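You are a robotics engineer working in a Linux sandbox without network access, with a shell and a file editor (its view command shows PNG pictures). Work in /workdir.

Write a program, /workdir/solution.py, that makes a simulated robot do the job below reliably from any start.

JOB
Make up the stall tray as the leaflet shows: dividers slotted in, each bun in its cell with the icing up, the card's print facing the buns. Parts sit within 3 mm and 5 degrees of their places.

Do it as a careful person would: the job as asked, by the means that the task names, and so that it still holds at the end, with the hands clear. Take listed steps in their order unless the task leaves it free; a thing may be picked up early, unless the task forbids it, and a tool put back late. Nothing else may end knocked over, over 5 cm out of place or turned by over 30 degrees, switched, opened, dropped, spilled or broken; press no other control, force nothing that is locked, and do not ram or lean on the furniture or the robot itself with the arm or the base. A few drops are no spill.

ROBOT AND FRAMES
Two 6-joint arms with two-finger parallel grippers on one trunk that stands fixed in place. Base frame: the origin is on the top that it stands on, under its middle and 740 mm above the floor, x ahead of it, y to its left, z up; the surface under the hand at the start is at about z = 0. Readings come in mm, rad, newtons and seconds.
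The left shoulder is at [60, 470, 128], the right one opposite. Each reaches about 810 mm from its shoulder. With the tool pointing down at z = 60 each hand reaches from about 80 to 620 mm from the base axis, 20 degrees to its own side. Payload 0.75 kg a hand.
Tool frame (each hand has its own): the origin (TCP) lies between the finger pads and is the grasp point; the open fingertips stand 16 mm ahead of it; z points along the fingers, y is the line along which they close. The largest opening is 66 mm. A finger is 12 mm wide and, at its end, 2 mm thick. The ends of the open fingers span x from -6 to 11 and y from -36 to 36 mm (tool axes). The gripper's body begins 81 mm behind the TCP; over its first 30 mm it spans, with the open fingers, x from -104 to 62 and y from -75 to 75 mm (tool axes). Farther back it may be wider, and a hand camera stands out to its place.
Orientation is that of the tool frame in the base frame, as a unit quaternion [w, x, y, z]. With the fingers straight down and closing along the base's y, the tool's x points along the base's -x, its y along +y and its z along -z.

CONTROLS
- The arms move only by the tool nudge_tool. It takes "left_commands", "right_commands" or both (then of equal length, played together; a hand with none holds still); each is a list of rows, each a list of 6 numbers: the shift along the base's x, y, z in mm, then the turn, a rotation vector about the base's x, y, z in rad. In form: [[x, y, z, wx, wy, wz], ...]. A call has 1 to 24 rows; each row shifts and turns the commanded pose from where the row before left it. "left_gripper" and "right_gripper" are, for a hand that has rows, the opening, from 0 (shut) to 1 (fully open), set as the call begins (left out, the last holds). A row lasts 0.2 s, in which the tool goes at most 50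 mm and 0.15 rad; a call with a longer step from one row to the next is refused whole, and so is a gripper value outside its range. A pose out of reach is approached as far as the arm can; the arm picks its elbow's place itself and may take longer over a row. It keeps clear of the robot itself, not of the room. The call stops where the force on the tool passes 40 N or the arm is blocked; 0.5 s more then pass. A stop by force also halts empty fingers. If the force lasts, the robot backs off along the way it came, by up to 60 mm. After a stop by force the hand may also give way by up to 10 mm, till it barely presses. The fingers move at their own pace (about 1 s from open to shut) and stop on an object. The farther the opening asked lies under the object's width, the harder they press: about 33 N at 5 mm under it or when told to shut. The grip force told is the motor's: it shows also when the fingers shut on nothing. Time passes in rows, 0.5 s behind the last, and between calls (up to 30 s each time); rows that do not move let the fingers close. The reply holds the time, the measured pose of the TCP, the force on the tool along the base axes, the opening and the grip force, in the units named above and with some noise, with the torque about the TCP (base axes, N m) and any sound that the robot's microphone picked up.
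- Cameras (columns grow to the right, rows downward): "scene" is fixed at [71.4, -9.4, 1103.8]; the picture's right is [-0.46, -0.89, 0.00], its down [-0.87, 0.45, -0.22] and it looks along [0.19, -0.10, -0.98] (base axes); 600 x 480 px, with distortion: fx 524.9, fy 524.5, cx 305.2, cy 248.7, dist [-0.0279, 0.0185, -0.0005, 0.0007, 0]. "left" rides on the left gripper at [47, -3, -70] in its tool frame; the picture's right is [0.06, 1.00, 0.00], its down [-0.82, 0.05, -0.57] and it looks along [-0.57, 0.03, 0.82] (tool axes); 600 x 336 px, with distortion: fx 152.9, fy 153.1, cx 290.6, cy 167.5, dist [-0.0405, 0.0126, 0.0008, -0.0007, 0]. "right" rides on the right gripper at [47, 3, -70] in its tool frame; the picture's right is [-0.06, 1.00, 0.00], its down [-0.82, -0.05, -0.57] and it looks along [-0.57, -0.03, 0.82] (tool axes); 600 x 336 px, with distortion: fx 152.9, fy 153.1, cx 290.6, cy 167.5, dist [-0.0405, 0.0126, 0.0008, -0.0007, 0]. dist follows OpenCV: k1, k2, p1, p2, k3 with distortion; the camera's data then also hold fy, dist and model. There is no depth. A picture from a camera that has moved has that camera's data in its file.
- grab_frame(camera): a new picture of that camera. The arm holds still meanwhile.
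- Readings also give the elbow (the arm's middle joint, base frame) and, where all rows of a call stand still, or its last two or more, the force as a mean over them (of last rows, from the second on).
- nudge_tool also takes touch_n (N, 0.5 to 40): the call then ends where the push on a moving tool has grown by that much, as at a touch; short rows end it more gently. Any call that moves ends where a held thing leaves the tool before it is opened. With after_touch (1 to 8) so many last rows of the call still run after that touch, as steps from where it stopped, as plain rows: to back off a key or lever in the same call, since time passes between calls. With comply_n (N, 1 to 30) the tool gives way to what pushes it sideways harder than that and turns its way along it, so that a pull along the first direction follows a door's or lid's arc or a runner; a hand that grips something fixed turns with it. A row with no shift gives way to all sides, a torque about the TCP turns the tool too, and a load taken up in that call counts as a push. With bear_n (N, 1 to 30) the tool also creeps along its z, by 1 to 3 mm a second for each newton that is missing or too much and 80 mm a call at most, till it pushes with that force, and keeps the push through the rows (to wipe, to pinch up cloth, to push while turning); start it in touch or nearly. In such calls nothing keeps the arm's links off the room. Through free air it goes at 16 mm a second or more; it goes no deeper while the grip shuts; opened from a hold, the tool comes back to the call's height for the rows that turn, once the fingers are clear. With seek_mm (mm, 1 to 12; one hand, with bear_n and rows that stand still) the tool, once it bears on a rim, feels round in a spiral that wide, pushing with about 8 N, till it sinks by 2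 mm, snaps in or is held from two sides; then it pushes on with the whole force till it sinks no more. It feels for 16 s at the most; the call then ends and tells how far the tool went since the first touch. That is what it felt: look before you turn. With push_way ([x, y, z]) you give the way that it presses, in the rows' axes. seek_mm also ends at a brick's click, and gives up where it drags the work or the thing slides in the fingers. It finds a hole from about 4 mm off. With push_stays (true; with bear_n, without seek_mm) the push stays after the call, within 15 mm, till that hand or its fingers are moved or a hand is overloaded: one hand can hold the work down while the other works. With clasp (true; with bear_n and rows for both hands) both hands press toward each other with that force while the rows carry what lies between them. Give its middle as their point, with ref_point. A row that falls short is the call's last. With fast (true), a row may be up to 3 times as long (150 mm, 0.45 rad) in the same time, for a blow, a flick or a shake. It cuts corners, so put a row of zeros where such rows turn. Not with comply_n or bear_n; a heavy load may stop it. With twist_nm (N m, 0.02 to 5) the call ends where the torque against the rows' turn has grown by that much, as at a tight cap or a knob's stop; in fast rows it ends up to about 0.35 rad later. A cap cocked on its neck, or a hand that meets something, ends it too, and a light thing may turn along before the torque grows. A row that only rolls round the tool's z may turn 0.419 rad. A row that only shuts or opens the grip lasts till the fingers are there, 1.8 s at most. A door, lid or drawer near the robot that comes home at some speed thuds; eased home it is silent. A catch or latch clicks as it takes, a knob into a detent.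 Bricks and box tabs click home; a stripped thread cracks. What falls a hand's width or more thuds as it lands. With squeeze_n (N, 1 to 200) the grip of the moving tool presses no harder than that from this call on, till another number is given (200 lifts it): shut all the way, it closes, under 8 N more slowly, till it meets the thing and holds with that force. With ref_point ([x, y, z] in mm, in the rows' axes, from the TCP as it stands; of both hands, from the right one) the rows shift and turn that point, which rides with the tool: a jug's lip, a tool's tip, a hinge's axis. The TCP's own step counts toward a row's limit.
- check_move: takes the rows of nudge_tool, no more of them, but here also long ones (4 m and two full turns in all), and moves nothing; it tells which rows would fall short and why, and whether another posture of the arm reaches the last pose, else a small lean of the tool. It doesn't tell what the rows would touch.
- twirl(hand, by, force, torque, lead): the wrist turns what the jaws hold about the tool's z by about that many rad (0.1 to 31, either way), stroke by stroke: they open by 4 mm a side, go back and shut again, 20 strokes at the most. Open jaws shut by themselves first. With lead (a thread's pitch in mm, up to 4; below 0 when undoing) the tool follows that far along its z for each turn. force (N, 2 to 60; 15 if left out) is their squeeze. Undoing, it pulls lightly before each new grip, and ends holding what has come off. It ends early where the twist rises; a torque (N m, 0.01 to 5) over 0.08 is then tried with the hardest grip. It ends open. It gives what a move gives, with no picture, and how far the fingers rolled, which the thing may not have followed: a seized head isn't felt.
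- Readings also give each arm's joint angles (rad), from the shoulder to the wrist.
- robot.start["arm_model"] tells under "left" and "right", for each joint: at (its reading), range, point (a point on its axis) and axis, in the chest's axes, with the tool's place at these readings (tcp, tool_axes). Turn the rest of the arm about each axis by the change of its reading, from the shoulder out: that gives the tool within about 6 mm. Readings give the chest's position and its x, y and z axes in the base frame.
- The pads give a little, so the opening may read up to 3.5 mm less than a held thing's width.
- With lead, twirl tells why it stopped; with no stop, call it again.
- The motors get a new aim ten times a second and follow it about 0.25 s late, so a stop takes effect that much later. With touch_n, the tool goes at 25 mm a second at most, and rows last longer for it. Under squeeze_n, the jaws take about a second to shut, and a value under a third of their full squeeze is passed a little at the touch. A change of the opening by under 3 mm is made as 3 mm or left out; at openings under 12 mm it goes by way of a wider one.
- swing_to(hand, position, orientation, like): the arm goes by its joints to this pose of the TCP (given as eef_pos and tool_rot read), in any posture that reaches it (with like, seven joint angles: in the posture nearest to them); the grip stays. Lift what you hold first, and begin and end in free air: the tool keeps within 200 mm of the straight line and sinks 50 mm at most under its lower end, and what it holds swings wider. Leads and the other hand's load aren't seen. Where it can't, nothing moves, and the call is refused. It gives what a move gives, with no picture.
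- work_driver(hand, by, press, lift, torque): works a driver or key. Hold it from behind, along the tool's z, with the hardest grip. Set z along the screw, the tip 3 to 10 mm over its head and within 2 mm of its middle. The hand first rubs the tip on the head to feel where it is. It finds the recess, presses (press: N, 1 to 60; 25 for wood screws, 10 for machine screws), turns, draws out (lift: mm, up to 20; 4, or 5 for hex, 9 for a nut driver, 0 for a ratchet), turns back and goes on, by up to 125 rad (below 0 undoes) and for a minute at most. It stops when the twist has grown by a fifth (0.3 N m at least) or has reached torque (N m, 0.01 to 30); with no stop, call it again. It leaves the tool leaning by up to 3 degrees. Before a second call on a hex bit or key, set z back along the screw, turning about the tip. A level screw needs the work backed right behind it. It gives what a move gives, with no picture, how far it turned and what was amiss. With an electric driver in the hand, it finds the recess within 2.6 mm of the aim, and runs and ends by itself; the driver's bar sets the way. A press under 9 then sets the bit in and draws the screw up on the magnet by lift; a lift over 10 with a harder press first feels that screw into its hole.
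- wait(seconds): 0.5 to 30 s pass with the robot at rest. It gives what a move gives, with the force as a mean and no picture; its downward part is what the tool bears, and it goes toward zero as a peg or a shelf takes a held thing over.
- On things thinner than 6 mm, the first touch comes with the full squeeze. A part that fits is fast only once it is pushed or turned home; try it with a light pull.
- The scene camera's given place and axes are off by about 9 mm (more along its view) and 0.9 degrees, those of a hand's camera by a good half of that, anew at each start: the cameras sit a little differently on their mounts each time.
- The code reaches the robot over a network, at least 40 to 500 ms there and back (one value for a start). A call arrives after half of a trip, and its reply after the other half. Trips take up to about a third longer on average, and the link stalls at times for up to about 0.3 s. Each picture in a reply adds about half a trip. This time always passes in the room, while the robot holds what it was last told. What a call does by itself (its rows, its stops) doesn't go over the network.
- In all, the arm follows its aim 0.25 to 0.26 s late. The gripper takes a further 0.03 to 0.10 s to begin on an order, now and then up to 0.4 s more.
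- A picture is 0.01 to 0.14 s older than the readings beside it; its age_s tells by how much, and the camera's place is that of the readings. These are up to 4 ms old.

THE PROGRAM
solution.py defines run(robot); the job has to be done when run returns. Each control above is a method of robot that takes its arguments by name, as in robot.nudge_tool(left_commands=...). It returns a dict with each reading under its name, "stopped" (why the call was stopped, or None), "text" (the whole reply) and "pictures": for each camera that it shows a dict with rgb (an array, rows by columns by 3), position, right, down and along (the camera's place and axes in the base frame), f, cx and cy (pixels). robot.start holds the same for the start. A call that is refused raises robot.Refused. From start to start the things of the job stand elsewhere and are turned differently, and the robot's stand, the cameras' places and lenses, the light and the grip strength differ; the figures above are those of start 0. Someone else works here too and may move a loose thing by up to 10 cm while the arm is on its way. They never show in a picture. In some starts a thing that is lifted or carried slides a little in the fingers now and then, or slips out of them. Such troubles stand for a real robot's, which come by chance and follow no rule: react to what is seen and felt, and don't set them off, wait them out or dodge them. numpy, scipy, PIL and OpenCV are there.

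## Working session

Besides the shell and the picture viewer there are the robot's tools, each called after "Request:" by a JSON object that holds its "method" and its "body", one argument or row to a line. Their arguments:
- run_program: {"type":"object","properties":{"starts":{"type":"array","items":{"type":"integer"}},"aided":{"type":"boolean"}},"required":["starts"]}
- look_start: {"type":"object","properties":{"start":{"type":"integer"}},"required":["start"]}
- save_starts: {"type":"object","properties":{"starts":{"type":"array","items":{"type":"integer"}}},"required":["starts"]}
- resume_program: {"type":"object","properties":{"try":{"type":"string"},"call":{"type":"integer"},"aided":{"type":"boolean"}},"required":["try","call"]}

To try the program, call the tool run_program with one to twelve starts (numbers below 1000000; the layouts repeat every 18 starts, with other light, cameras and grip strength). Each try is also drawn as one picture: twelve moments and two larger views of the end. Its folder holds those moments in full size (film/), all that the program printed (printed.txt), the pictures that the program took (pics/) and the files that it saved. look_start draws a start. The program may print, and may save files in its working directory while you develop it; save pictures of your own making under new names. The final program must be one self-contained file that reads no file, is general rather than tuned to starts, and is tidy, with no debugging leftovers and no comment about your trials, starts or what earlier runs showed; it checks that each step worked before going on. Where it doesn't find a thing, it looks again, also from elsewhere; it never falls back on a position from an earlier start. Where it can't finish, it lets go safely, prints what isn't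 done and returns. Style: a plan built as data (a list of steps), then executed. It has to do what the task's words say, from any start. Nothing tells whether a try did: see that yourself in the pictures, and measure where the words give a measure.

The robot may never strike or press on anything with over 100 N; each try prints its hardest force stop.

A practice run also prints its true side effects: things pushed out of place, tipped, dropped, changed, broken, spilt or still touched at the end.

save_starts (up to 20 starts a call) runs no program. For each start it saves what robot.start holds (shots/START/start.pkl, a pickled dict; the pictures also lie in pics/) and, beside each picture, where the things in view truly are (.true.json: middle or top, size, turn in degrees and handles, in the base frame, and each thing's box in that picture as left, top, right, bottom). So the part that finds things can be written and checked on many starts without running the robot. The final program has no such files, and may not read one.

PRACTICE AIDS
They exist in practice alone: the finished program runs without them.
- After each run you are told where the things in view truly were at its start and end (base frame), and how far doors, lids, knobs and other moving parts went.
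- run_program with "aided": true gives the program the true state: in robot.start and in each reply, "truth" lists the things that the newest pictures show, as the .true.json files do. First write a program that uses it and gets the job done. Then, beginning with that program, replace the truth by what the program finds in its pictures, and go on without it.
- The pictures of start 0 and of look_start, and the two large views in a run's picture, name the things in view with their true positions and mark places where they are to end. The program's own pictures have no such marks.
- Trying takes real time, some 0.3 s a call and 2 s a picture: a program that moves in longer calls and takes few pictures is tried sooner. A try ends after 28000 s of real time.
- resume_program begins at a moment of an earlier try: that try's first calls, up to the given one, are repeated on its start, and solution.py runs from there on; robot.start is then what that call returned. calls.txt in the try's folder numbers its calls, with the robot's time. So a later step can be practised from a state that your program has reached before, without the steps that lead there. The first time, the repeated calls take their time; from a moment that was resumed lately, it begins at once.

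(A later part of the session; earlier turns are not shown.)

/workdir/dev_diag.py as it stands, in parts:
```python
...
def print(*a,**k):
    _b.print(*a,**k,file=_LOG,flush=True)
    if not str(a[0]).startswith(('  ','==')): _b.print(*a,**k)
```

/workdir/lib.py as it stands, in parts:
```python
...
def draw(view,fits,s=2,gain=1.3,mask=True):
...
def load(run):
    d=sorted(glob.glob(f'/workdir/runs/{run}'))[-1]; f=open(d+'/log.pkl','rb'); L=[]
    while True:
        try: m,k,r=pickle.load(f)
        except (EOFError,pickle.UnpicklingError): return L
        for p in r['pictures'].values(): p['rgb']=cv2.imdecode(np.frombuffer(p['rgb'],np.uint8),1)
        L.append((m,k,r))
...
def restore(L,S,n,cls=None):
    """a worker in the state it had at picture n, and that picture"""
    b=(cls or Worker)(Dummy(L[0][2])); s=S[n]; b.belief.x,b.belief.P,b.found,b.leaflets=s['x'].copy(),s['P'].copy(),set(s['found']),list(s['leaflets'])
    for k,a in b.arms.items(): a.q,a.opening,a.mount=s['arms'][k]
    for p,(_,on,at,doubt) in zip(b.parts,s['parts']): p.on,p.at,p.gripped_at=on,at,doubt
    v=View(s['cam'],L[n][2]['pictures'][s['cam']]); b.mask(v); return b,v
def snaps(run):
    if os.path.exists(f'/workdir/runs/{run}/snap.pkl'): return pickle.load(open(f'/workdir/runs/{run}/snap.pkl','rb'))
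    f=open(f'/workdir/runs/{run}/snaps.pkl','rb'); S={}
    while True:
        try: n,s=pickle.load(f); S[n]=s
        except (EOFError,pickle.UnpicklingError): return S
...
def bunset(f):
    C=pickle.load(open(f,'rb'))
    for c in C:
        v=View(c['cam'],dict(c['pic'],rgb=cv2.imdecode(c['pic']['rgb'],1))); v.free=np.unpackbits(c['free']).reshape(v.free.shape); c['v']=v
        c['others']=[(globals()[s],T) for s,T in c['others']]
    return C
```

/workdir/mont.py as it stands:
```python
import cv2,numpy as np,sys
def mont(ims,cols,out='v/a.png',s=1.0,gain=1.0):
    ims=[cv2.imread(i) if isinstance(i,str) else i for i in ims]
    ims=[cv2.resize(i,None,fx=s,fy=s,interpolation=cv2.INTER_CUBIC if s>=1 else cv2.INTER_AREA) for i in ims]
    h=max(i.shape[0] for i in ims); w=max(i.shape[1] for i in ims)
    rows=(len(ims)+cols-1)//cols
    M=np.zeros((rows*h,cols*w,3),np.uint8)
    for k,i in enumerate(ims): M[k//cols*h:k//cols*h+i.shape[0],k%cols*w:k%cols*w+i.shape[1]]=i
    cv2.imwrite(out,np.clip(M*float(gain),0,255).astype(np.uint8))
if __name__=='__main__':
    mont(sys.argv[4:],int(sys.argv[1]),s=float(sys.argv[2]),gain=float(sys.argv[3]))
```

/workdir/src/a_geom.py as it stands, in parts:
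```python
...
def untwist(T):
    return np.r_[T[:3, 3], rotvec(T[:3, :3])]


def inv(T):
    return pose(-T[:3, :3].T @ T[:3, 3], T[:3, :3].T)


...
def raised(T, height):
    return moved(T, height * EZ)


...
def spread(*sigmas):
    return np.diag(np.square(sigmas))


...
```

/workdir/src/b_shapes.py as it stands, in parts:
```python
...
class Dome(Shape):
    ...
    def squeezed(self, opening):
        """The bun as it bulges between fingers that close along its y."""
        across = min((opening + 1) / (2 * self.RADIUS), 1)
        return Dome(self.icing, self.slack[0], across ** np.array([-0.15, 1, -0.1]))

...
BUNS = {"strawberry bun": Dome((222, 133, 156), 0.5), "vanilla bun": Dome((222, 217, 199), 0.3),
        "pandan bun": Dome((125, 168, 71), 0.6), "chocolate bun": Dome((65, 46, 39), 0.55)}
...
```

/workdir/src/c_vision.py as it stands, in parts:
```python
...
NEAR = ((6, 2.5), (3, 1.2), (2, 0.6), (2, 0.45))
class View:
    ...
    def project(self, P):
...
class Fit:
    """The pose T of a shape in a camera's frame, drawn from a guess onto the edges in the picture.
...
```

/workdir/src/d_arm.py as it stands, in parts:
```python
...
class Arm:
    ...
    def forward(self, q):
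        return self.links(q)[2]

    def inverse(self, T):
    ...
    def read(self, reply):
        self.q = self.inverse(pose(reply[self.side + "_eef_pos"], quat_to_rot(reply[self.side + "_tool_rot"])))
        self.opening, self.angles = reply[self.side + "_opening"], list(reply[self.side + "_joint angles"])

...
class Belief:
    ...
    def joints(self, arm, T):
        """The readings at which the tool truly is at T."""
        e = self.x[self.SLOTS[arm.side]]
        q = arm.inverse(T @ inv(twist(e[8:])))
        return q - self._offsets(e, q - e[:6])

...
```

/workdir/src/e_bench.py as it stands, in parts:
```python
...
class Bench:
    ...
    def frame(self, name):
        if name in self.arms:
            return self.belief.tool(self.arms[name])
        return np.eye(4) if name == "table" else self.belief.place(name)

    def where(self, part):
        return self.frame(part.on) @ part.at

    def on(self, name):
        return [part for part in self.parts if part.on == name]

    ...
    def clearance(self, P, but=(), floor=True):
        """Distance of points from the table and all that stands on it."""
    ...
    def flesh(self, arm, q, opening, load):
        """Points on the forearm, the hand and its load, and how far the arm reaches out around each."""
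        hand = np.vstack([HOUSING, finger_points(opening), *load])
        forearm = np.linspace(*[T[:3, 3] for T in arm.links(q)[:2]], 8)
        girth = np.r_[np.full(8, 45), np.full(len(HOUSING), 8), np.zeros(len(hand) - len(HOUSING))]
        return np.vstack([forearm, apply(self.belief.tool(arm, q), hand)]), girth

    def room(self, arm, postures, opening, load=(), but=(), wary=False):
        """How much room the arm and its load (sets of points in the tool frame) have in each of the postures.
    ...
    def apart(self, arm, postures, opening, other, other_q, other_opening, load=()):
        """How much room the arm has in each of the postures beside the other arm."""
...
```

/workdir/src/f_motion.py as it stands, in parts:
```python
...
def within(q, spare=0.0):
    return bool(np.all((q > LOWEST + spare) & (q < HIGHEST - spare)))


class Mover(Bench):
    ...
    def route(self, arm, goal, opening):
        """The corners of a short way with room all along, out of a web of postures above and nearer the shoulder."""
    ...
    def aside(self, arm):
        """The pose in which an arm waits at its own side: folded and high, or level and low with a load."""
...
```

View /workdir/v/a.png

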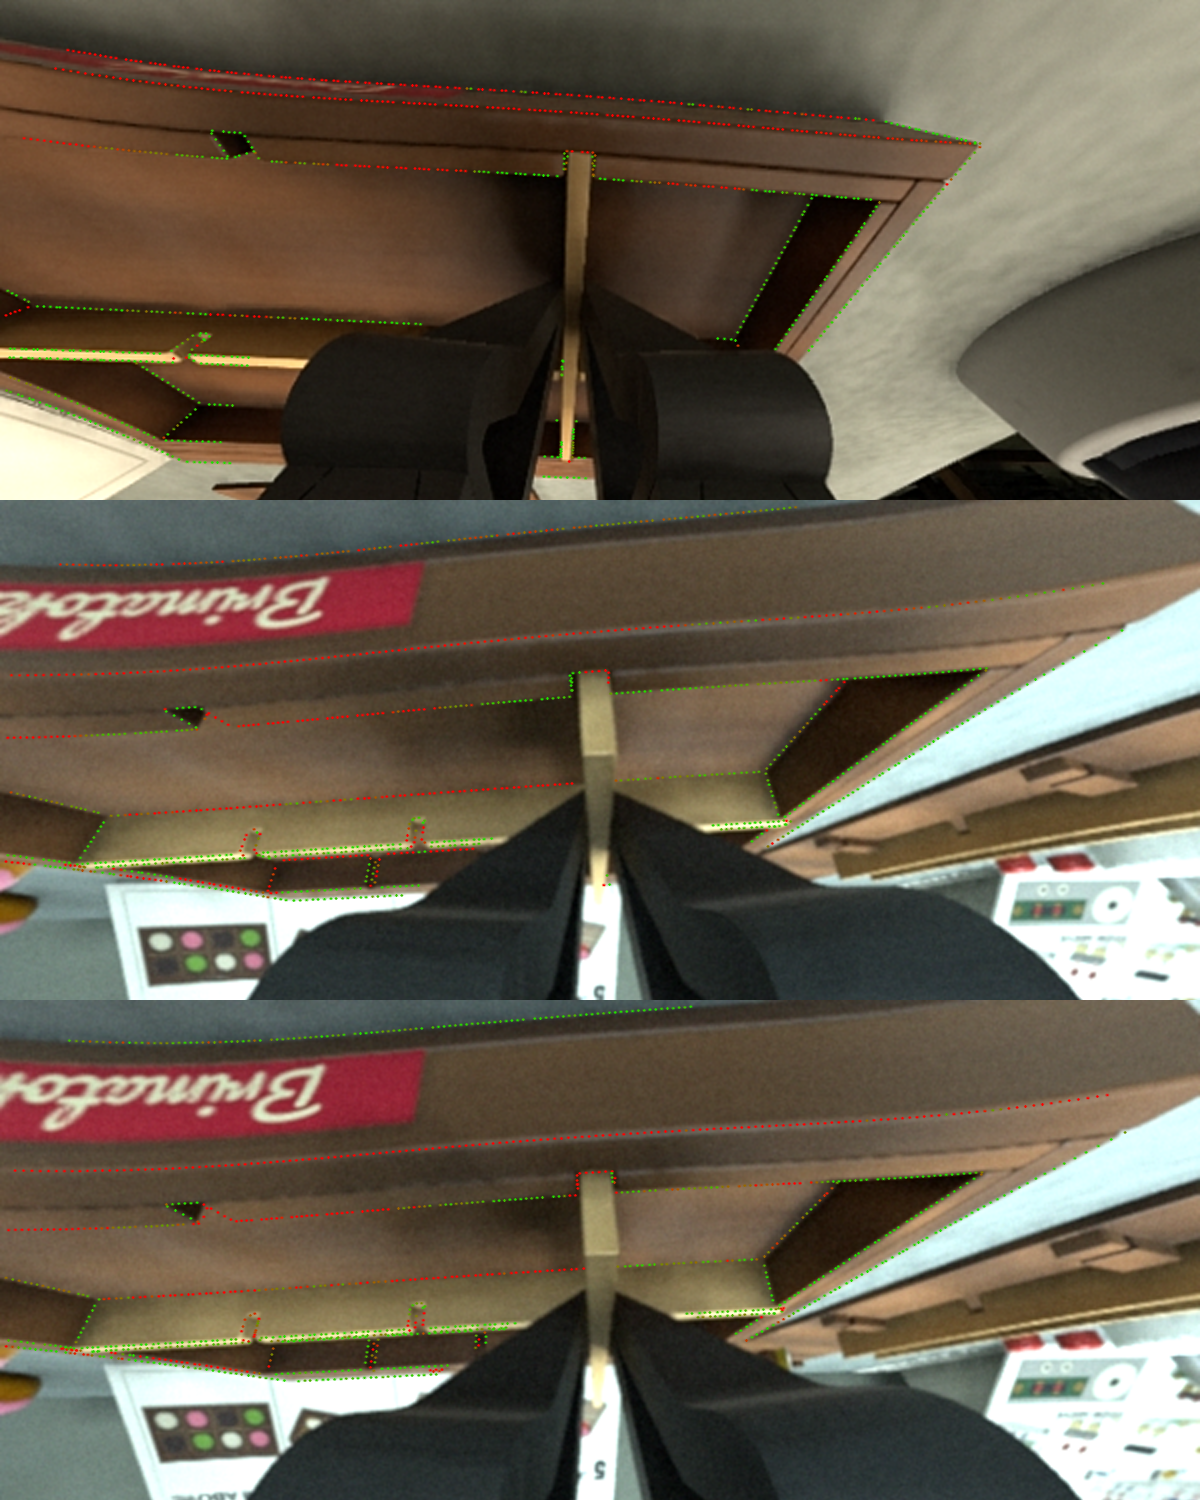

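```bash
cd /workdir && sed -n '/step 6/,$p' runs/011_start0/diag.txt | grep -v "spot" | cut -c1-110 | sed 's/  */ /g' | head -56; cat > t32.py <<'E'
from lib import *
L=load('011_start4'); S=snaps('011_start4'); n=max(k for k in S); b,v=restore(L,S,n)
print([(k,S[k]['caller']) for k in sorted(S)[-5:]])
for a in b.arms.values(): a.read([r for m,k,r in L if 'time' in r][-1])
arm=b.arms['right']; p=[p for p in b.on('right')]; 
for x in p: x.at=b.where(x); x.at[2,3]=19; x.on='table'
b.to_clutter=np.full(b.charted.shape,200.)
print(b.frame('right')[:3,3],arm.q, b.room(arm,[arm.q],64,wary=True), b.apart(arm,[arm.q],64,b.arms['left'],b.arms['left'].q,66))
for h in (10,25,55,100,180):
    q=arm.inverse(raised(arm.forward(arm.q),h)); P,g=b.flesh(arm,q,64,[]); r=b.clearance(P,list(b.arms))-g; print(h,within(q),q,r.min(),P[r.argmin()])
try: print(b.route(arm,b.belief.joints(arm,b.aside(arm)),64))
except Trouble as e: print(e)
E
python3 t32.py
```

```text
== step 6 strawberry bun table t 353.8 call 156
 165 took right open 48.6 at [ 4.2 -0.14 6.6 ] F 5.1
 167 seen [-100.6 40.64 82.37] tilt 1.0 true-seen [0.1 0.4 0.6] tilt 1 []
 169 seen [-107.28 35.83 35.75] tilt 0.7 true-seen [ 0. 0.8 -0.7] tilt 2 []
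 170 settle [-0.6 -0.3 -0.2]
 171 seen [-107.22 35.89 25.93] tilt 0.4 true-seen [-0. 0.7 0.1] tilt 3 []
 171 settle [ 0.8 -0.2 -0.6]
 174 check [0.49 0.12 0.69] true [ 0.17 -0.29 0. ]
== step 7 vanilla bun table t 391.3 call 174
 182 took right open 50.1 at [ 6.11 -0.34 7.05] F 3.1
 184 seen [-32.39 37.26 84.92] tilt 0.6 true-seen [-0.2 -1. 0.1] tilt 1 []
 186 seen [-35.6 34.73 37.62] tilt 1.0 true-seen [ 0.1 0.3 -0.6] tilt 1 []
 188 settle [-0.3 0.6 0.2]
 189 seen [-35.14 37.18 26.42] tilt 0.7 true-seen [ 0.5 -0.1 -0.4] tilt 1 []
 190 settle [-0.6 -0.5 0.9]
 193 check [ 0.47 1.11 -0.05] true [0.42 0.01 0. ]
== step 8 pandan bun table t 432.9 call 193
 201 took right open 48.6 at [ 3.13 -0.12 7.74] F 5.1
 204 seen [34.51 34.51 82.13] tilt 0.5 true-seen [0.2 1.6 0.9] tilt 1 []
 206 seen [35.35 34.86 37.49] tilt 0.7 true-seen [1.3 1.4 0.5] tilt 1 []
 209 settle [0.3 0.8 1.1]
 210 seen [38.09 37.67 27.38] tilt 0.2 true-seen [0.4 0.8 1.6] tilt 1 []
 214 settle [-0.6 0. -0.7]
 217 check [ 1.14 -0.96 -1.96] true [1.67 0.39 0. ]
== step 9 chocolate bun table t 482.6 call 217
 226 took right open 48.0 at [3.67 0.26 3.75] F 4.7
 228 seen [110.87 35.09 85.86] tilt 1.1 true-seen [0. 1.7 0.1] tilt 1 []
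 231 seen [110.39 39.03 39.04] tilt 0.4 true-seen [-0.6 -0.3 -0. ] tilt 2 []
 232 settle [-0.2 -0.5 1.1]
 233 seen [109.01 36. 26.47] tilt 0.7 true-seen [-1. -0.5 1.5] tilt 2 []
 234 settle [ 0.1 0.1 -1.1]
 237 check [ 0.16 -0.11 0.83] true [-0.07 0.51 0. ]
== step 10 pandan bun table t 524.4 call 237
 245 took right open 49.5 at [ 4.28 -0.35 7.4 ] F 2.7
 247 seen [-104.02 -37. 83.92] tilt 1.4 true-seen [0.5 0.8 0.1] tilt 2 []
 249 seen [-106.41 -35.11 37.52] tilt 0.5 true-seen [-0.3 0.6 1.5] tilt 3 []
 251 settle [ 0.2 0.2 -0.5]
 252 seen [-107.74 -35.16 28.04] tilt 1.3 true-seen [ 1. 0.7 -0. ] tilt 3 []
 254 settle [-0.1 0.6 0.1]
 257 check [0.54 0.7 6.44] true [1.21 2.53 0. ]
== step 11 chocolate bun table t 565.7 call 257
 265 took right open 49.2 at [ 4.88 -0.14 6.8 ] F 4.2
 267 seen [-35.82 -32.66 80.31] tilt 0.3 true-seen [-1.6 -1.8 1.7] tilt 2 []
 269 seen [-33.28 -35.96 35.66] tilt 0.2 true-seen [-1.9 -1.3 3.3] tilt 2 []
 270 settle [0.1 0.3 0.6]
 271 seen [-37.96 -39.33 31.56] tilt 0.8 true-seen [ 0.8 1.9 -0.6] tilt 2 []
 274 settle [-0.3 -0.2 0.1]
step 11: the chocolate bun is not in the middle of its cell
== step 11 chocolate bun tray t 615.9 call 279
step 11: no grip takes the chocolate bun to its cell
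== step 11 chocolate bun tray t 615.9 call 280
step 11: no grip takes the chocolate bun to its cell
== step 11 chocolate bun tray t 615.9 call 281
step 11: no grip takes the chocolate bun to its cell
== step 11 chocolate bun tray t 615.9 call 282
step 11: no grip takes the chocolate bun to its cell
[(140, 'check_plate'), (143, 'take_bun'), (145, 'take_bun'), (149, 'take_bun'), (151, 'set_down')]
[127.89  11.9   73.93] [ 1.45  0.51  1.36 -0.02  1.24  0.08] [10.28] [85.]
10 True [ 1.45  0.5   1.35 -0.02  1.27  0.08] 10.266991241255624 [ 68.27 -19.89 165.22]
25 True [ 1.45  0.49  1.32 -0.02  1.31  0.08] 10.246840033890749 [ 68.25 -20.08 180.23]
55 True [ 1.45  0.47  1.25 -0.02  1.4   0.07] 10.229808369143171 [ 68.23 -20.47 210.25]
100 True [ 1.45  0.45  1.12 -0.02  1.54  0.07] 7.12084035236191 [ 65.12 -41.9  298.96]
180 True [ 1.45  0.51  0.76 -0.02  1.85  0.07] 7.029720187847204 [ 65.03 -42.35 334.9 ]
the right arm finds no free way
```

```bash
cd /workdir && python3 bunset.py buns2.pkl 011_start0 && cat > t33.py <<'E'
from lib import *
C=bunset(sys.argv[1]); ims=[]
for c in C:
    if c['run'][4:]+':%d'%c['n'] not in sys.argv[2:] and str(c['n']) not in sys.argv[2:]: continue
    sh=BUNS[c['name']].squeezed(c['opening']) if c['held'] else BUNS[c['name']]
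    f=Fit(c['v'],sh,c['T'],spread(3,3,1.5,.001,.001,.001),c['others'],NEAR); print(c['n'],f.score,untwist(inv(c['T'])@f.T)[:3])
    u,w=c['v'].project(c['T'][:3,3]).astype(int); ims.append(draw(c['v'],[f],4,2.2,False)[4*(w-58):4*(w+58),4*(u-58):4*(u+58)])
mont(ims,4)
E
python3 t33.py buns2.pkl 206 217 231 237 257 269 271 277
```

```text
24
206 0.42285488975694563 [ 2.4  -0.15 -0.51]
217 0.6095566365983012 [ 1.34  0.54 -1.72]
231 0.560906444016142 [ 0.46 -0.17  0.09]
237 0.5208795606489547 [-0.44 -0.7   0.86]
257 0.5261183031192261 [-0.8  -0.85  0.64]
269 0.5124355510344373 [-2.28 -0.7   0.33]
271 0.43630367994563946 [-1.77 -0.53  0.88]
277 0.5841770372297336 [ 2.74  0.38 -5.7 ]
```

View /workdir/v/a.png

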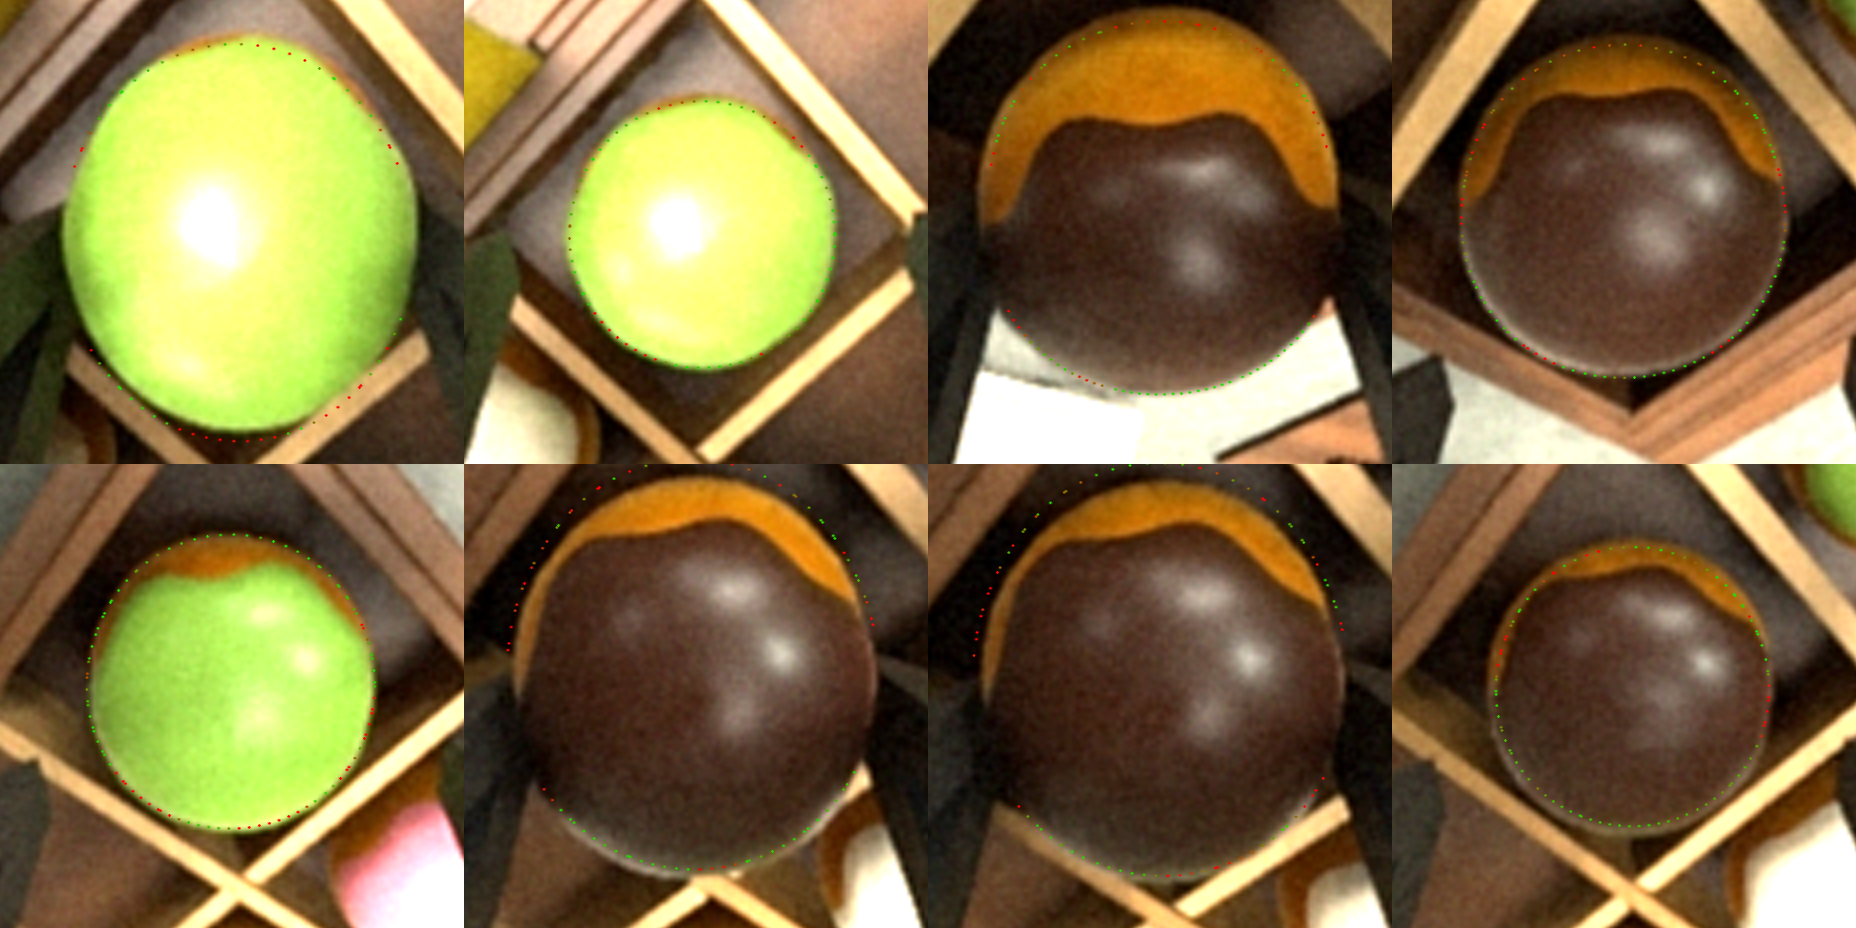

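```bash
cd /workdir; ls; wc -l src/*.py; cat build.sh; cat src/a_geom.py src/b_shapes.py
```

```text
__pycache__
build.sh
buns1.pkl
buns2.pkl
bunset.py
dev_diag.py
dev_ins.py
dev_survey.py
devlog.py
exp.py
fing0.pkl
fing1.pkl
fing2.pkl
fing3.pkl
fit005.pkl
inhand.pkl
inhand2.pkl
kin.py
lib.py
mont.py
o1.txt
o2.txt
pics
rep.py
runs
shots
show.py
solution.py
src
start0
strip.py
surv.pkl
t1.py
t10.py
t11.py
t12.py
t13.py
t14.py
t15.py
t16.py
t17.py
t18.py
t19.py
t2.py
t20.py
t21.py
t22.py
t23.py
t24.py
t25.py
t26.py
t27.py
t28.py
t29.py
t3.py
t30.py
t31.py
t32.py
t33.py
t4.py
t5.py
t6.py
t7.py
t8.py
t9.py
v
vis0.py
  108 src/a_geom.py
  237 src/b_shapes.py
  224 src/c_vision.py
  204 src/d_arm.py
  213 src/e_bench.py
  173 src/f_motion.py
  241 src/g_plates.py
  137 src/h_buns.py
  107 src/i_job.py
 1644 total
#!/bin/bash
# ./build.sh            -> final solution.py
# ./build.sh dev FILE.. -> solution.py with dev logging and FILEs appended
cd /workdir
cat src/*.py > solution.py
if [ "$1" = dev ]; then shift; cat "$@" devlog.py >> solution.py; fi
python3 -m py_compile solution.py && wc -l solution.py
import itertools

import cv2
import numpy as np
from scipy import ndimage, spatial
from scipy.sparse import csgraph

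# ---------------------------------------------------------------- geometry (mm, rad)

EX, EY, EZ = np.eye(3)
DEG = np.pi / 180


def rot(w):
    return cv2.Rodrigues(np.asarray(w, float))[0]


def rotvec(R):
    s = np.array([R[2, 1] - R[1, 2], R[0, 2] - R[2, 0], R[1, 0] - R[0, 1]]) / 2
    c, n = (np.trace(R) - 1) / 2, np.linalg.norm(s)
    if c < -0.99:
        return cv2.Rodrigues(np.ascontiguousarray(R))[0].ravel()
    return s * (np.arctan2(n, c) / n if n > 1e-12 else 1.0)


def pose(p=(0, 0, 0), R=np.eye(3)):
    T = np.eye(4)
    T[:3, :3], T[:3, 3] = R, p
    return T


def flat(x, y, z=0.0, yaw=0.0):
    return pose((x, y, z), rot(EZ * yaw))


def twist(v):
    return pose(v[:3], rot(v[3:]))


def untwist(T):
    return np.r_[T[:3, 3], rotvec(T[:3, :3])]


def inv(T):
    return pose(-T[:3, :3].T @ T[:3, 3], T[:3, :3].T)


def apply(T, P):
    return np.asarray(P, float) @ T[:3, :3].T + T[:3, 3]


def gap(A, B):
    """Shift and turn, in the outer frame's axes, that take pose B to pose A."""
    return np.r_[A[:3, 3] - B[:3, 3], rotvec(A[:3, :3] @ B[:3, :3].T)]


def moved(T, v):
    """Pose T shifted by v[:3] and turned about its own origin by v[3:], in the outer frame's axes."""
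    return pose(T[:3, 3] + v[:3], rot(v[3:]) @ T[:3, :3] if len(v) > 3 else T[:3, :3])


def raised(T, height):
    return moved(T, height * EZ)


def yaw_of(T):
    return np.arctan2(T[1, 0], T[0, 0])


def wrap(a):
    return (a + np.pi) % (2 * np.pi) - np.pi


def unit(v):
    return v / np.maximum(np.linalg.norm(v, axis=-1, keepdims=True), 1e-9)


def quat_to_rot(q):
    q = unit(np.asarray(q, float))
    return rot(unit(q[1:]) * 2 * np.arctan2(np.linalg.norm(q[1:]), q[0]))


def adjoint(T):
    """Carries a small shift and turn from the frame that T places to the outer frame."""
    R = T[:3, :3]
    return np.block([[R, np.cross(T[:3, 3], R.T).T], [np.zeros((3, 3)), R]])


def spread(*sigmas):
    return np.diag(np.square(sigmas))


def box_distance(P, lo, hi):
    """Signed distance of points from axis-parallel boxes."""
    d = np.maximum(lo - P, P - hi)
    return np.linalg.norm(np.maximum(d, 0), axis=-1) + np.minimum(d.max(-1), 0)


def box_points(box, pitch):
    """Points on the faces of a box (x0, x1, y0, y1, z0, z1)."""
    box = np.reshape(box, (3, 2))
    ticks = [np.linspace(a, b, int(np.ceil((b - a) / pitch)) + 1) for a, b in box]
    P = np.stack(np.meshgrid(*ticks), -1).reshape(-1, 3)
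    return P[((P == box[:, 0]) | (P == box[:, 1])).any(1)]


class Trouble(Exception):
    """A step did not work."""


# ---------------------------------------------------------------- shapes

TABLE_COLOUR, CRUST = np.array([[120.0, 125.0, 118.0], [130.0, 80.0, 15.0]])


def ramp(value, low, high):
    return np.clip((value - low) / (high - low), 0, 1)


def likeness(shade, colour, slack):
    """How well (0 to 1) log colours over the table's match a colour in brightness, red over green, green over blue."""
    off = (shade - np.log((colour + 4) / (TABLE_COLOUR + 4))) @ [[1 / 3, 1, 0], [1 / 3, -1, 1], [1 / 3, 0, -1]]
    return ramp(np.abs(off / slack).max(-1), 1.2, 0.8)


def cast_rays(bodies, origin, ways):
    """How far each ray runs till it meets one of the placed bodies, and the colour there."""
    nearest, colour = np.full(len(ways), np.inf), np.tile(TABLE_COLOUR, (len(ways), 1))
    for body, T in bodies:
        t, c = body.cast(apply(inv(T), origin), ways @ T[:3, :3])
        nearer = t < nearest
        nearest[nearer], colour[nearer] = t[nearer], c[nearer]
    return nearest, colour


class Shape:
    """A body with edges: points on them, their directions, and the edge that each point is on."""

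    SPACING, ASIDE, HIDES_ITSELF = 3, 1, True

    def set_edges(self, edges):
        length = np.linalg.norm(edges[:, 1] - edges[:, 0], axis=1)
        count = np.maximum(np.round(length), 2).astype(int)
        self.edges, self.edge_of = edges, np.repeat(np.arange(len(count)), count)
        share = np.concatenate([(np.arange(n) + 0.5) / n for n in count])
        a, b = edges[self.edge_of, 0], edges[self.edge_of, 1]
        self.points, self.ways = a + share[:, None] * (b - a), unit(b - a)
        self.to_end = np.minimum(share, 1 - share) * length[self.edge_of]

    def outline(self, view, T, others):
        """Visible edge points, the normals in the picture, the step in log colour across them, edge numbers.

        others are the placed bodies round about; with None for them, a step of any kind will do."""
        P = apply(T, self.points)
        uv = view.project(P)
        run = (view.project(P + 0.1 * self.ways @ T[:3, :3].T) - uv) * 10
        scale = np.linalg.norm(run, axis=1)
        seen = view.shows(P) & (self.to_end * scale > 1.2)
        seen &= np.diff(np.floor(np.cumsum(scale * seen) / self.SPACING), prepend=-1) > 0
        i, bodies, eye = np.flatnonzero(seen), [(self, T), *(others or ())], np.zeros(3)
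        i = i[cast_rays(bodies if self.HIDES_ITSELF else bodies[1:], eye, P[i])[0] > 1 - 0.05 / P[i, 2]]
        normal = unit(run[i]) @ [[0, 1], [-1, 0]]
        aside = np.c_[normal / view.focal, np.zeros(len(i))] * self.ASIDE
        before, behind = (cast_rays(bodies, eye, P[i] / P[i, 2:] + s * aside)[1] for s in (-1, 1))
        return self.points[i], normal, np.log(behind / before) * (others is not None), self.edge_of[i]

    def judge(self, profile, wanted):
        """The size of each step along colour profiles across the outline, and how like an edge it is (0 to 1)."""
        rise, level = profile[:, 5:-1] - profile[:, 1:-5], (profile[:, 5:-1] + profile[:, 1:-5]) / 2 + 12
        known = np.abs(wanted).max(1) > 0.05
        way = unit(np.where(known[:, None], wanted, 1.0))[:, None]
        size, relative = (rise * way).sum(-1), (rise / level * way).sum(-1)
        size[~known], relative[~known] = np.abs(size[~known]), 0.7 * np.abs(relative[~known])
        return size, ramp(relative, 0.08, 0.48)


class Solid(Shape):
    """Blocks less cuts, each (x0, x1, y0, y1, z0, z1); colours of the faces toward -x, +x, -y, +y, -z, +z.

    The arms keep a berth from it besides their own."""

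    def __init__(self, blocks, cuts, colours, berth=0.0):
        self.colours, self.berth = np.array(colours, float), berth
        blocks, cuts = np.reshape(blocks, (-1, 3, 2)), np.reshape(cuts, (-1, 3, 2))
        ticks = [np.unique(np.round(np.r_[blocks[:, k].ravel(), cuts[:, k].ravel()], 6)) for k in range(3)]
        mids = np.stack(np.meshgrid(*[(t[1:] + t[:-1]) / 2 for t in ticks], indexing="ij"), -1)[..., None, :]

        def inside(boxes):
            return ((mids > boxes[:, :, 0]) & (mids < boxes[:, :, 1])).all(-1).any(-1)

        full = inside(blocks) & ~inside(cuts)
        self.boxes = self._merge(full.copy(), ticks)
        self.bounds = np.array([self.boxes[:, 0].min(0), self.boxes[:, 1].max(0)])
        self.set_edges(self._edges(full, ticks))

    @staticmethod
    def _merge(left, ticks):
        boxes = []
        while left.any():
            lo = np.argwhere(left)[0]
            hi = lo + 1
            for k, grow in enumerate(np.eye(3, dtype=int)):
                while hi[k] < left.shape[k] and left[tuple(map(slice, lo, hi + grow))].all():
                    hi[k] += 1
            left[tuple(map(slice, lo, hi))] = False
            boxes.append([[ticks[k][i[k]] for k in range(3)] for i in (lo, hi)])
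        return np.array(boxes)

    @staticmethod
    def _edges(full, ticks):
        edges = []
        for k in range(3):
            a, b = (k + 1) % 3, (k + 2) % 3
            f = np.pad(full, 1).transpose(a, b, k).astype(int)
            code = f[:-1, :-1] + 2 * f[1:, :-1] + 4 * f[:-1, 1:] + 8 * f[1:, 1:]
            code[~np.isin(code, (1, 2, 4, 8, 7, 11, 13, 14))] = 0
            for i, j in np.argwhere(code.any(-1)):
                breaks = np.flatnonzero(np.diff(code[i, j]))
                for s, e in zip(breaks[:-1], breaks[1:]):
                    if code[i, j, e]:
                        ends = np.zeros((2, 3))
                        ends[:, a], ends[:, b], ends[:, k] = ticks[a][i], ticks[b][j], (ticks[k][s], ticks[k][e])
                        edges.append(ends)
        return np.array(edges)

    def cast(self, origin, ways):
        ways = np.where(np.abs(ways) < 1e-9, 1e-9, ways)
        t = (self.boxes[None] - origin) / ways[:, None, None, :]
        near, far = np.minimum(t[:, :, 0], t[:, :, 1]), np.maximum(t[:, :, 0], t[:, :, 1]).min(-1)
        enter = near.max(-1)
        enter[(enter > far) | (enter < 0)] = np.inf
        rays, box = np.arange(len(ways)), enter.argmin(1)
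        axis = near[rays, box].argmax(-1)
        return enter[rays, box], self.colours[2 * axis + (ways[rays, axis] < 0)]

    def distance(self, P):
        return box_distance(P[:, None], self.boxes[:, 0], self.boxes[:, 1]).min(1) - self.berth


class Group(Shape):
    """Placed solids that move as one, with riders whose own edges are left out."""

    def __init__(self, parts, riders=()):
        self.parts = [*parts, *riders]
        self.set_edges(np.vstack([apply(T, solid.edges) for solid, T in parts]))

    def cast(self, origin, ways):
        return cast_rays(self.parts, origin, ways)


class Dome(Shape):
    """A bun, with its origin at its middle and the icing toward z; slack is how far the icing's tint may be off."""

    SPACING, ASIDE, HIDES_ITSELF = 2, 2, False
    RADIUS, HALF_HEIGHT, WAIST, POWERS = 27.8, 19.0, -4.0, (3.0, 2.6)

    def __init__(self, icing, light, stretch=(1, 1, 1)):
        self.icing, self.slack = np.array(icing, float), (light, 0.19, 0.27)
        self.bounds = np.outer([-1, 1], [self.RADIUS, self.RADIUS, self.HALF_HEIGHT])
        self.skin = self._skin(72, 41) * stretch
        self.faces = np.unique(spatial.ConvexHull(self._skin(20, 11) * stretch).equations.round(4), axis=0)

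    def squeezed(self, opening):
        """The bun as it bulges between fingers that close along its y."""
        across = min((opening + 1) / (2 * self.RADIUS), 1)
        return Dome(self.icing, self.slack[0], across ** np.array([-0.15, 1, -0.1]))

    def _skin(self, around, up):
        turn, rise = np.meshgrid(np.arange(around) * 2 * np.pi / around, np.linspace(-1.4, 1.4, up))
        power = np.where(rise < 0, *self.POWERS)
        scale = (np.cos(rise) ** power + np.abs(np.sin(rise)) ** power) ** (-1 / power)
        r, z = self.RADIUS * np.cos(rise) * scale, np.sin(rise) * scale
        z = self.WAIST + z * (self.HALF_HEIGHT - np.sign(z) * self.WAIST)
        return np.stack([r * np.cos(turn), r * np.sin(turn), z], -1).reshape(-1, 3)

    def outline(self, view, T, others):
        P = apply(T, self.skin)
        rim = cv2.convexHull((P[:, :2] / np.maximum(P[:, 2:], 1)).astype(np.float32), returnPoints=False).ravel()
        self.points = self.skin[rim]
        run = (np.roll(self.points, -1, axis=0) - np.roll(self.points, 1, axis=0)) / 2
        self.ways, self.to_end, self.edge_of = run, np.full(len(rim), 99), np.arange(len(rim)) * 6 // len(rim)
        return super().outline(view, T, others)

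    def judge(self, profile, wanted):
        """The outline may be icing or crust anywhere; a step from crust to icing is not it."""
        judge = super().judge
        size, strength = np.maximum(judge(profile, wanted), judge(profile, wanted + np.log(CRUST / self.icing)))
        _, green, blue = profile[:, :-6].transpose(2, 0, 1) + 4
        return size, strength * ramp(green / blue, 3.2, 2.2)

    def cast(self, origin, ways):
        rate, height = ways @ self.faces[:, :3].T, self.faces[:, :3] @ origin + self.faces[:, 3]
        t = -height / np.where(np.abs(rate) < 1e-9, 1e-9, rate)
        enter, leave = np.where(rate < 0, t, -1e9).max(1), np.where(rate < 0, 1e9, t).min(1)
        return np.where((enter > 0) & (enter < leave), enter, np.inf), np.tile(self.icing, (len(ways), 1))

    def distance(self, P):
        return (P @ self.faces[:, :3].T + self.faces[:, 3]).max(1)


class Fingers(Shape):
    """The gripper's fingers at an opening, in the tool frame, as its own camera sees them."""

    LINES = np.array([[[7.4, -0.2, 16.0], [0.5, -0.2, 16.0]], [[-4.1, 0.3, 10.8], [-27.4, 6.9, -50.9]],
                      [[16.4, 20.7, -28.5], [8.9, 3.2, 10.1]], [[6.4, 4.7, -29.0], [9.1, 6.2, -42.8]],
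                      [[12.3, 6.5, -46.0], [17.9, 7.1, -52.2]], [[15.9, 7.5, -55.0], [4.3, 7.5, -55.0]]])
    HULLS = ([[8, 0, 16], [-2, 0, 16], [8, 2, 16], [-2, 2, 16], [17, 5.5, -39], [19, 26, -40], [-30, 7.5, -57]],
             [[x, y, z] for x, z in ((17, -38), (26, -47), (27.5, -53), (23, -59), (-25, -62)) for y in (7.5, 29)],
             [[x, y, z] for x, z in ((19, -58), (20, -80), (-22, -58), (-24, -80)) for y in (8, 30)])

    def __init__(self, opening):
        half = EY * opening / 2
        self.hulls = [(np.array(hull) + half) * [1, s, 1] for hull in self.HULLS for s in (1, -1)]
        self.set_edges(np.vstack([self.LINES + half, ((self.LINES + half) * [1, -1, 1])[:, ::-1]]))

    def outline(self, view, T, others):
        P = apply(T, self.points)
        i = np.flatnonzero(view.shows(P))
        run = view.project(P[i] + 0.1 * self.ways[i] @ T[:3, :3].T) - view.project(P[i])
        return self.points[i], unit(run) @ [[0, 1], [-1, 0]], np.ones((len(i), 3)), self.edge_of[i]


# ---------------------------------------------------------------- the kit
# Tray frame: origin on the table under the middle of the cells, y toward the wall with the card's slot.
# A plate (divider or card) has its origin at the middle of its lower edge, x along it and z up.

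DARK_WOOD = [(65, 40, 24)] * 5 + [(125, 85, 62)]
LIGHT_WOOD = [(105, 75, 35)] * 5 + [(200, 165, 105)]
PRINT, PAPER = (150, 125, 40), (200, 195, 180)
PITCH, FLOOR, RIM = 72.0, 6.0, 28.0

TRAY = Solid([(-153.5, 153.5, -81.3, 97.5, 0, RIM)],
             [(-141.6, 141.6, -69.6, 69.6, FLOOR, RIM), (-146.6, 146.6, -3.2, 3.2, FLOOR, RIM),
              (-41.4, 41.4, 81.35, 85.6, FLOOR, RIM)]
             + [(k * PITCH - 3.2, k * PITCH + 3.2, -74.6, 74.6, FLOOR, RIM) for k in (-1, 0, 1)], DARK_WOOD)
STAND = Solid([(-150, 150, -78, 78, 0, 6), (-120, -110, -78, 78, 0, 14), (-30, -20, -78, 78, 0, 14),
               (105, 115, 42, 78, 0, 14), (60, 70, -38, -2, 0, 24), (110, 120, -38, -2, 0, 24)], [], DARK_WOOD)
LONG = Solid([(-146, 146, -2.5, 2.5, 0, 22)],
             [(k * PITCH - 3.1, k * PITCH + 3.1, -3, 3, 11, 22) for k in (-1, 0, 1)], LIGHT_WOOD)
SHORT = Solid([(-74, 74, -2.5, 2.5, 0, 22)], [(-3.1, 3.1, -3, 3, 0, 11)], LIGHT_WOOD)
CARD = Solid([(-40, 40, -1.5, 1.5, 0, 70)], [], [PAPER, PAPER, PRINT, (150, 148, 135), PAPER, (235, 232, 220)], 4)
BUNS = {"strawberry bun": Dome((222, 133, 156), 0.5), "vanilla bun": Dome((222, 217, 199), 0.3),
        "pandan bun": Dome((125, 168, 71), 0.6), "chocolate bun": Dome((65, 46, 39), 0.55)}
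LEAFLET = Solid([(0, 1, -210, 210, 0, 297)], [], [(215, 212, 195)] * 6)
LEAFLET_LEAN = pose(8 * EZ, rot(EY * 30 * DEG))
```

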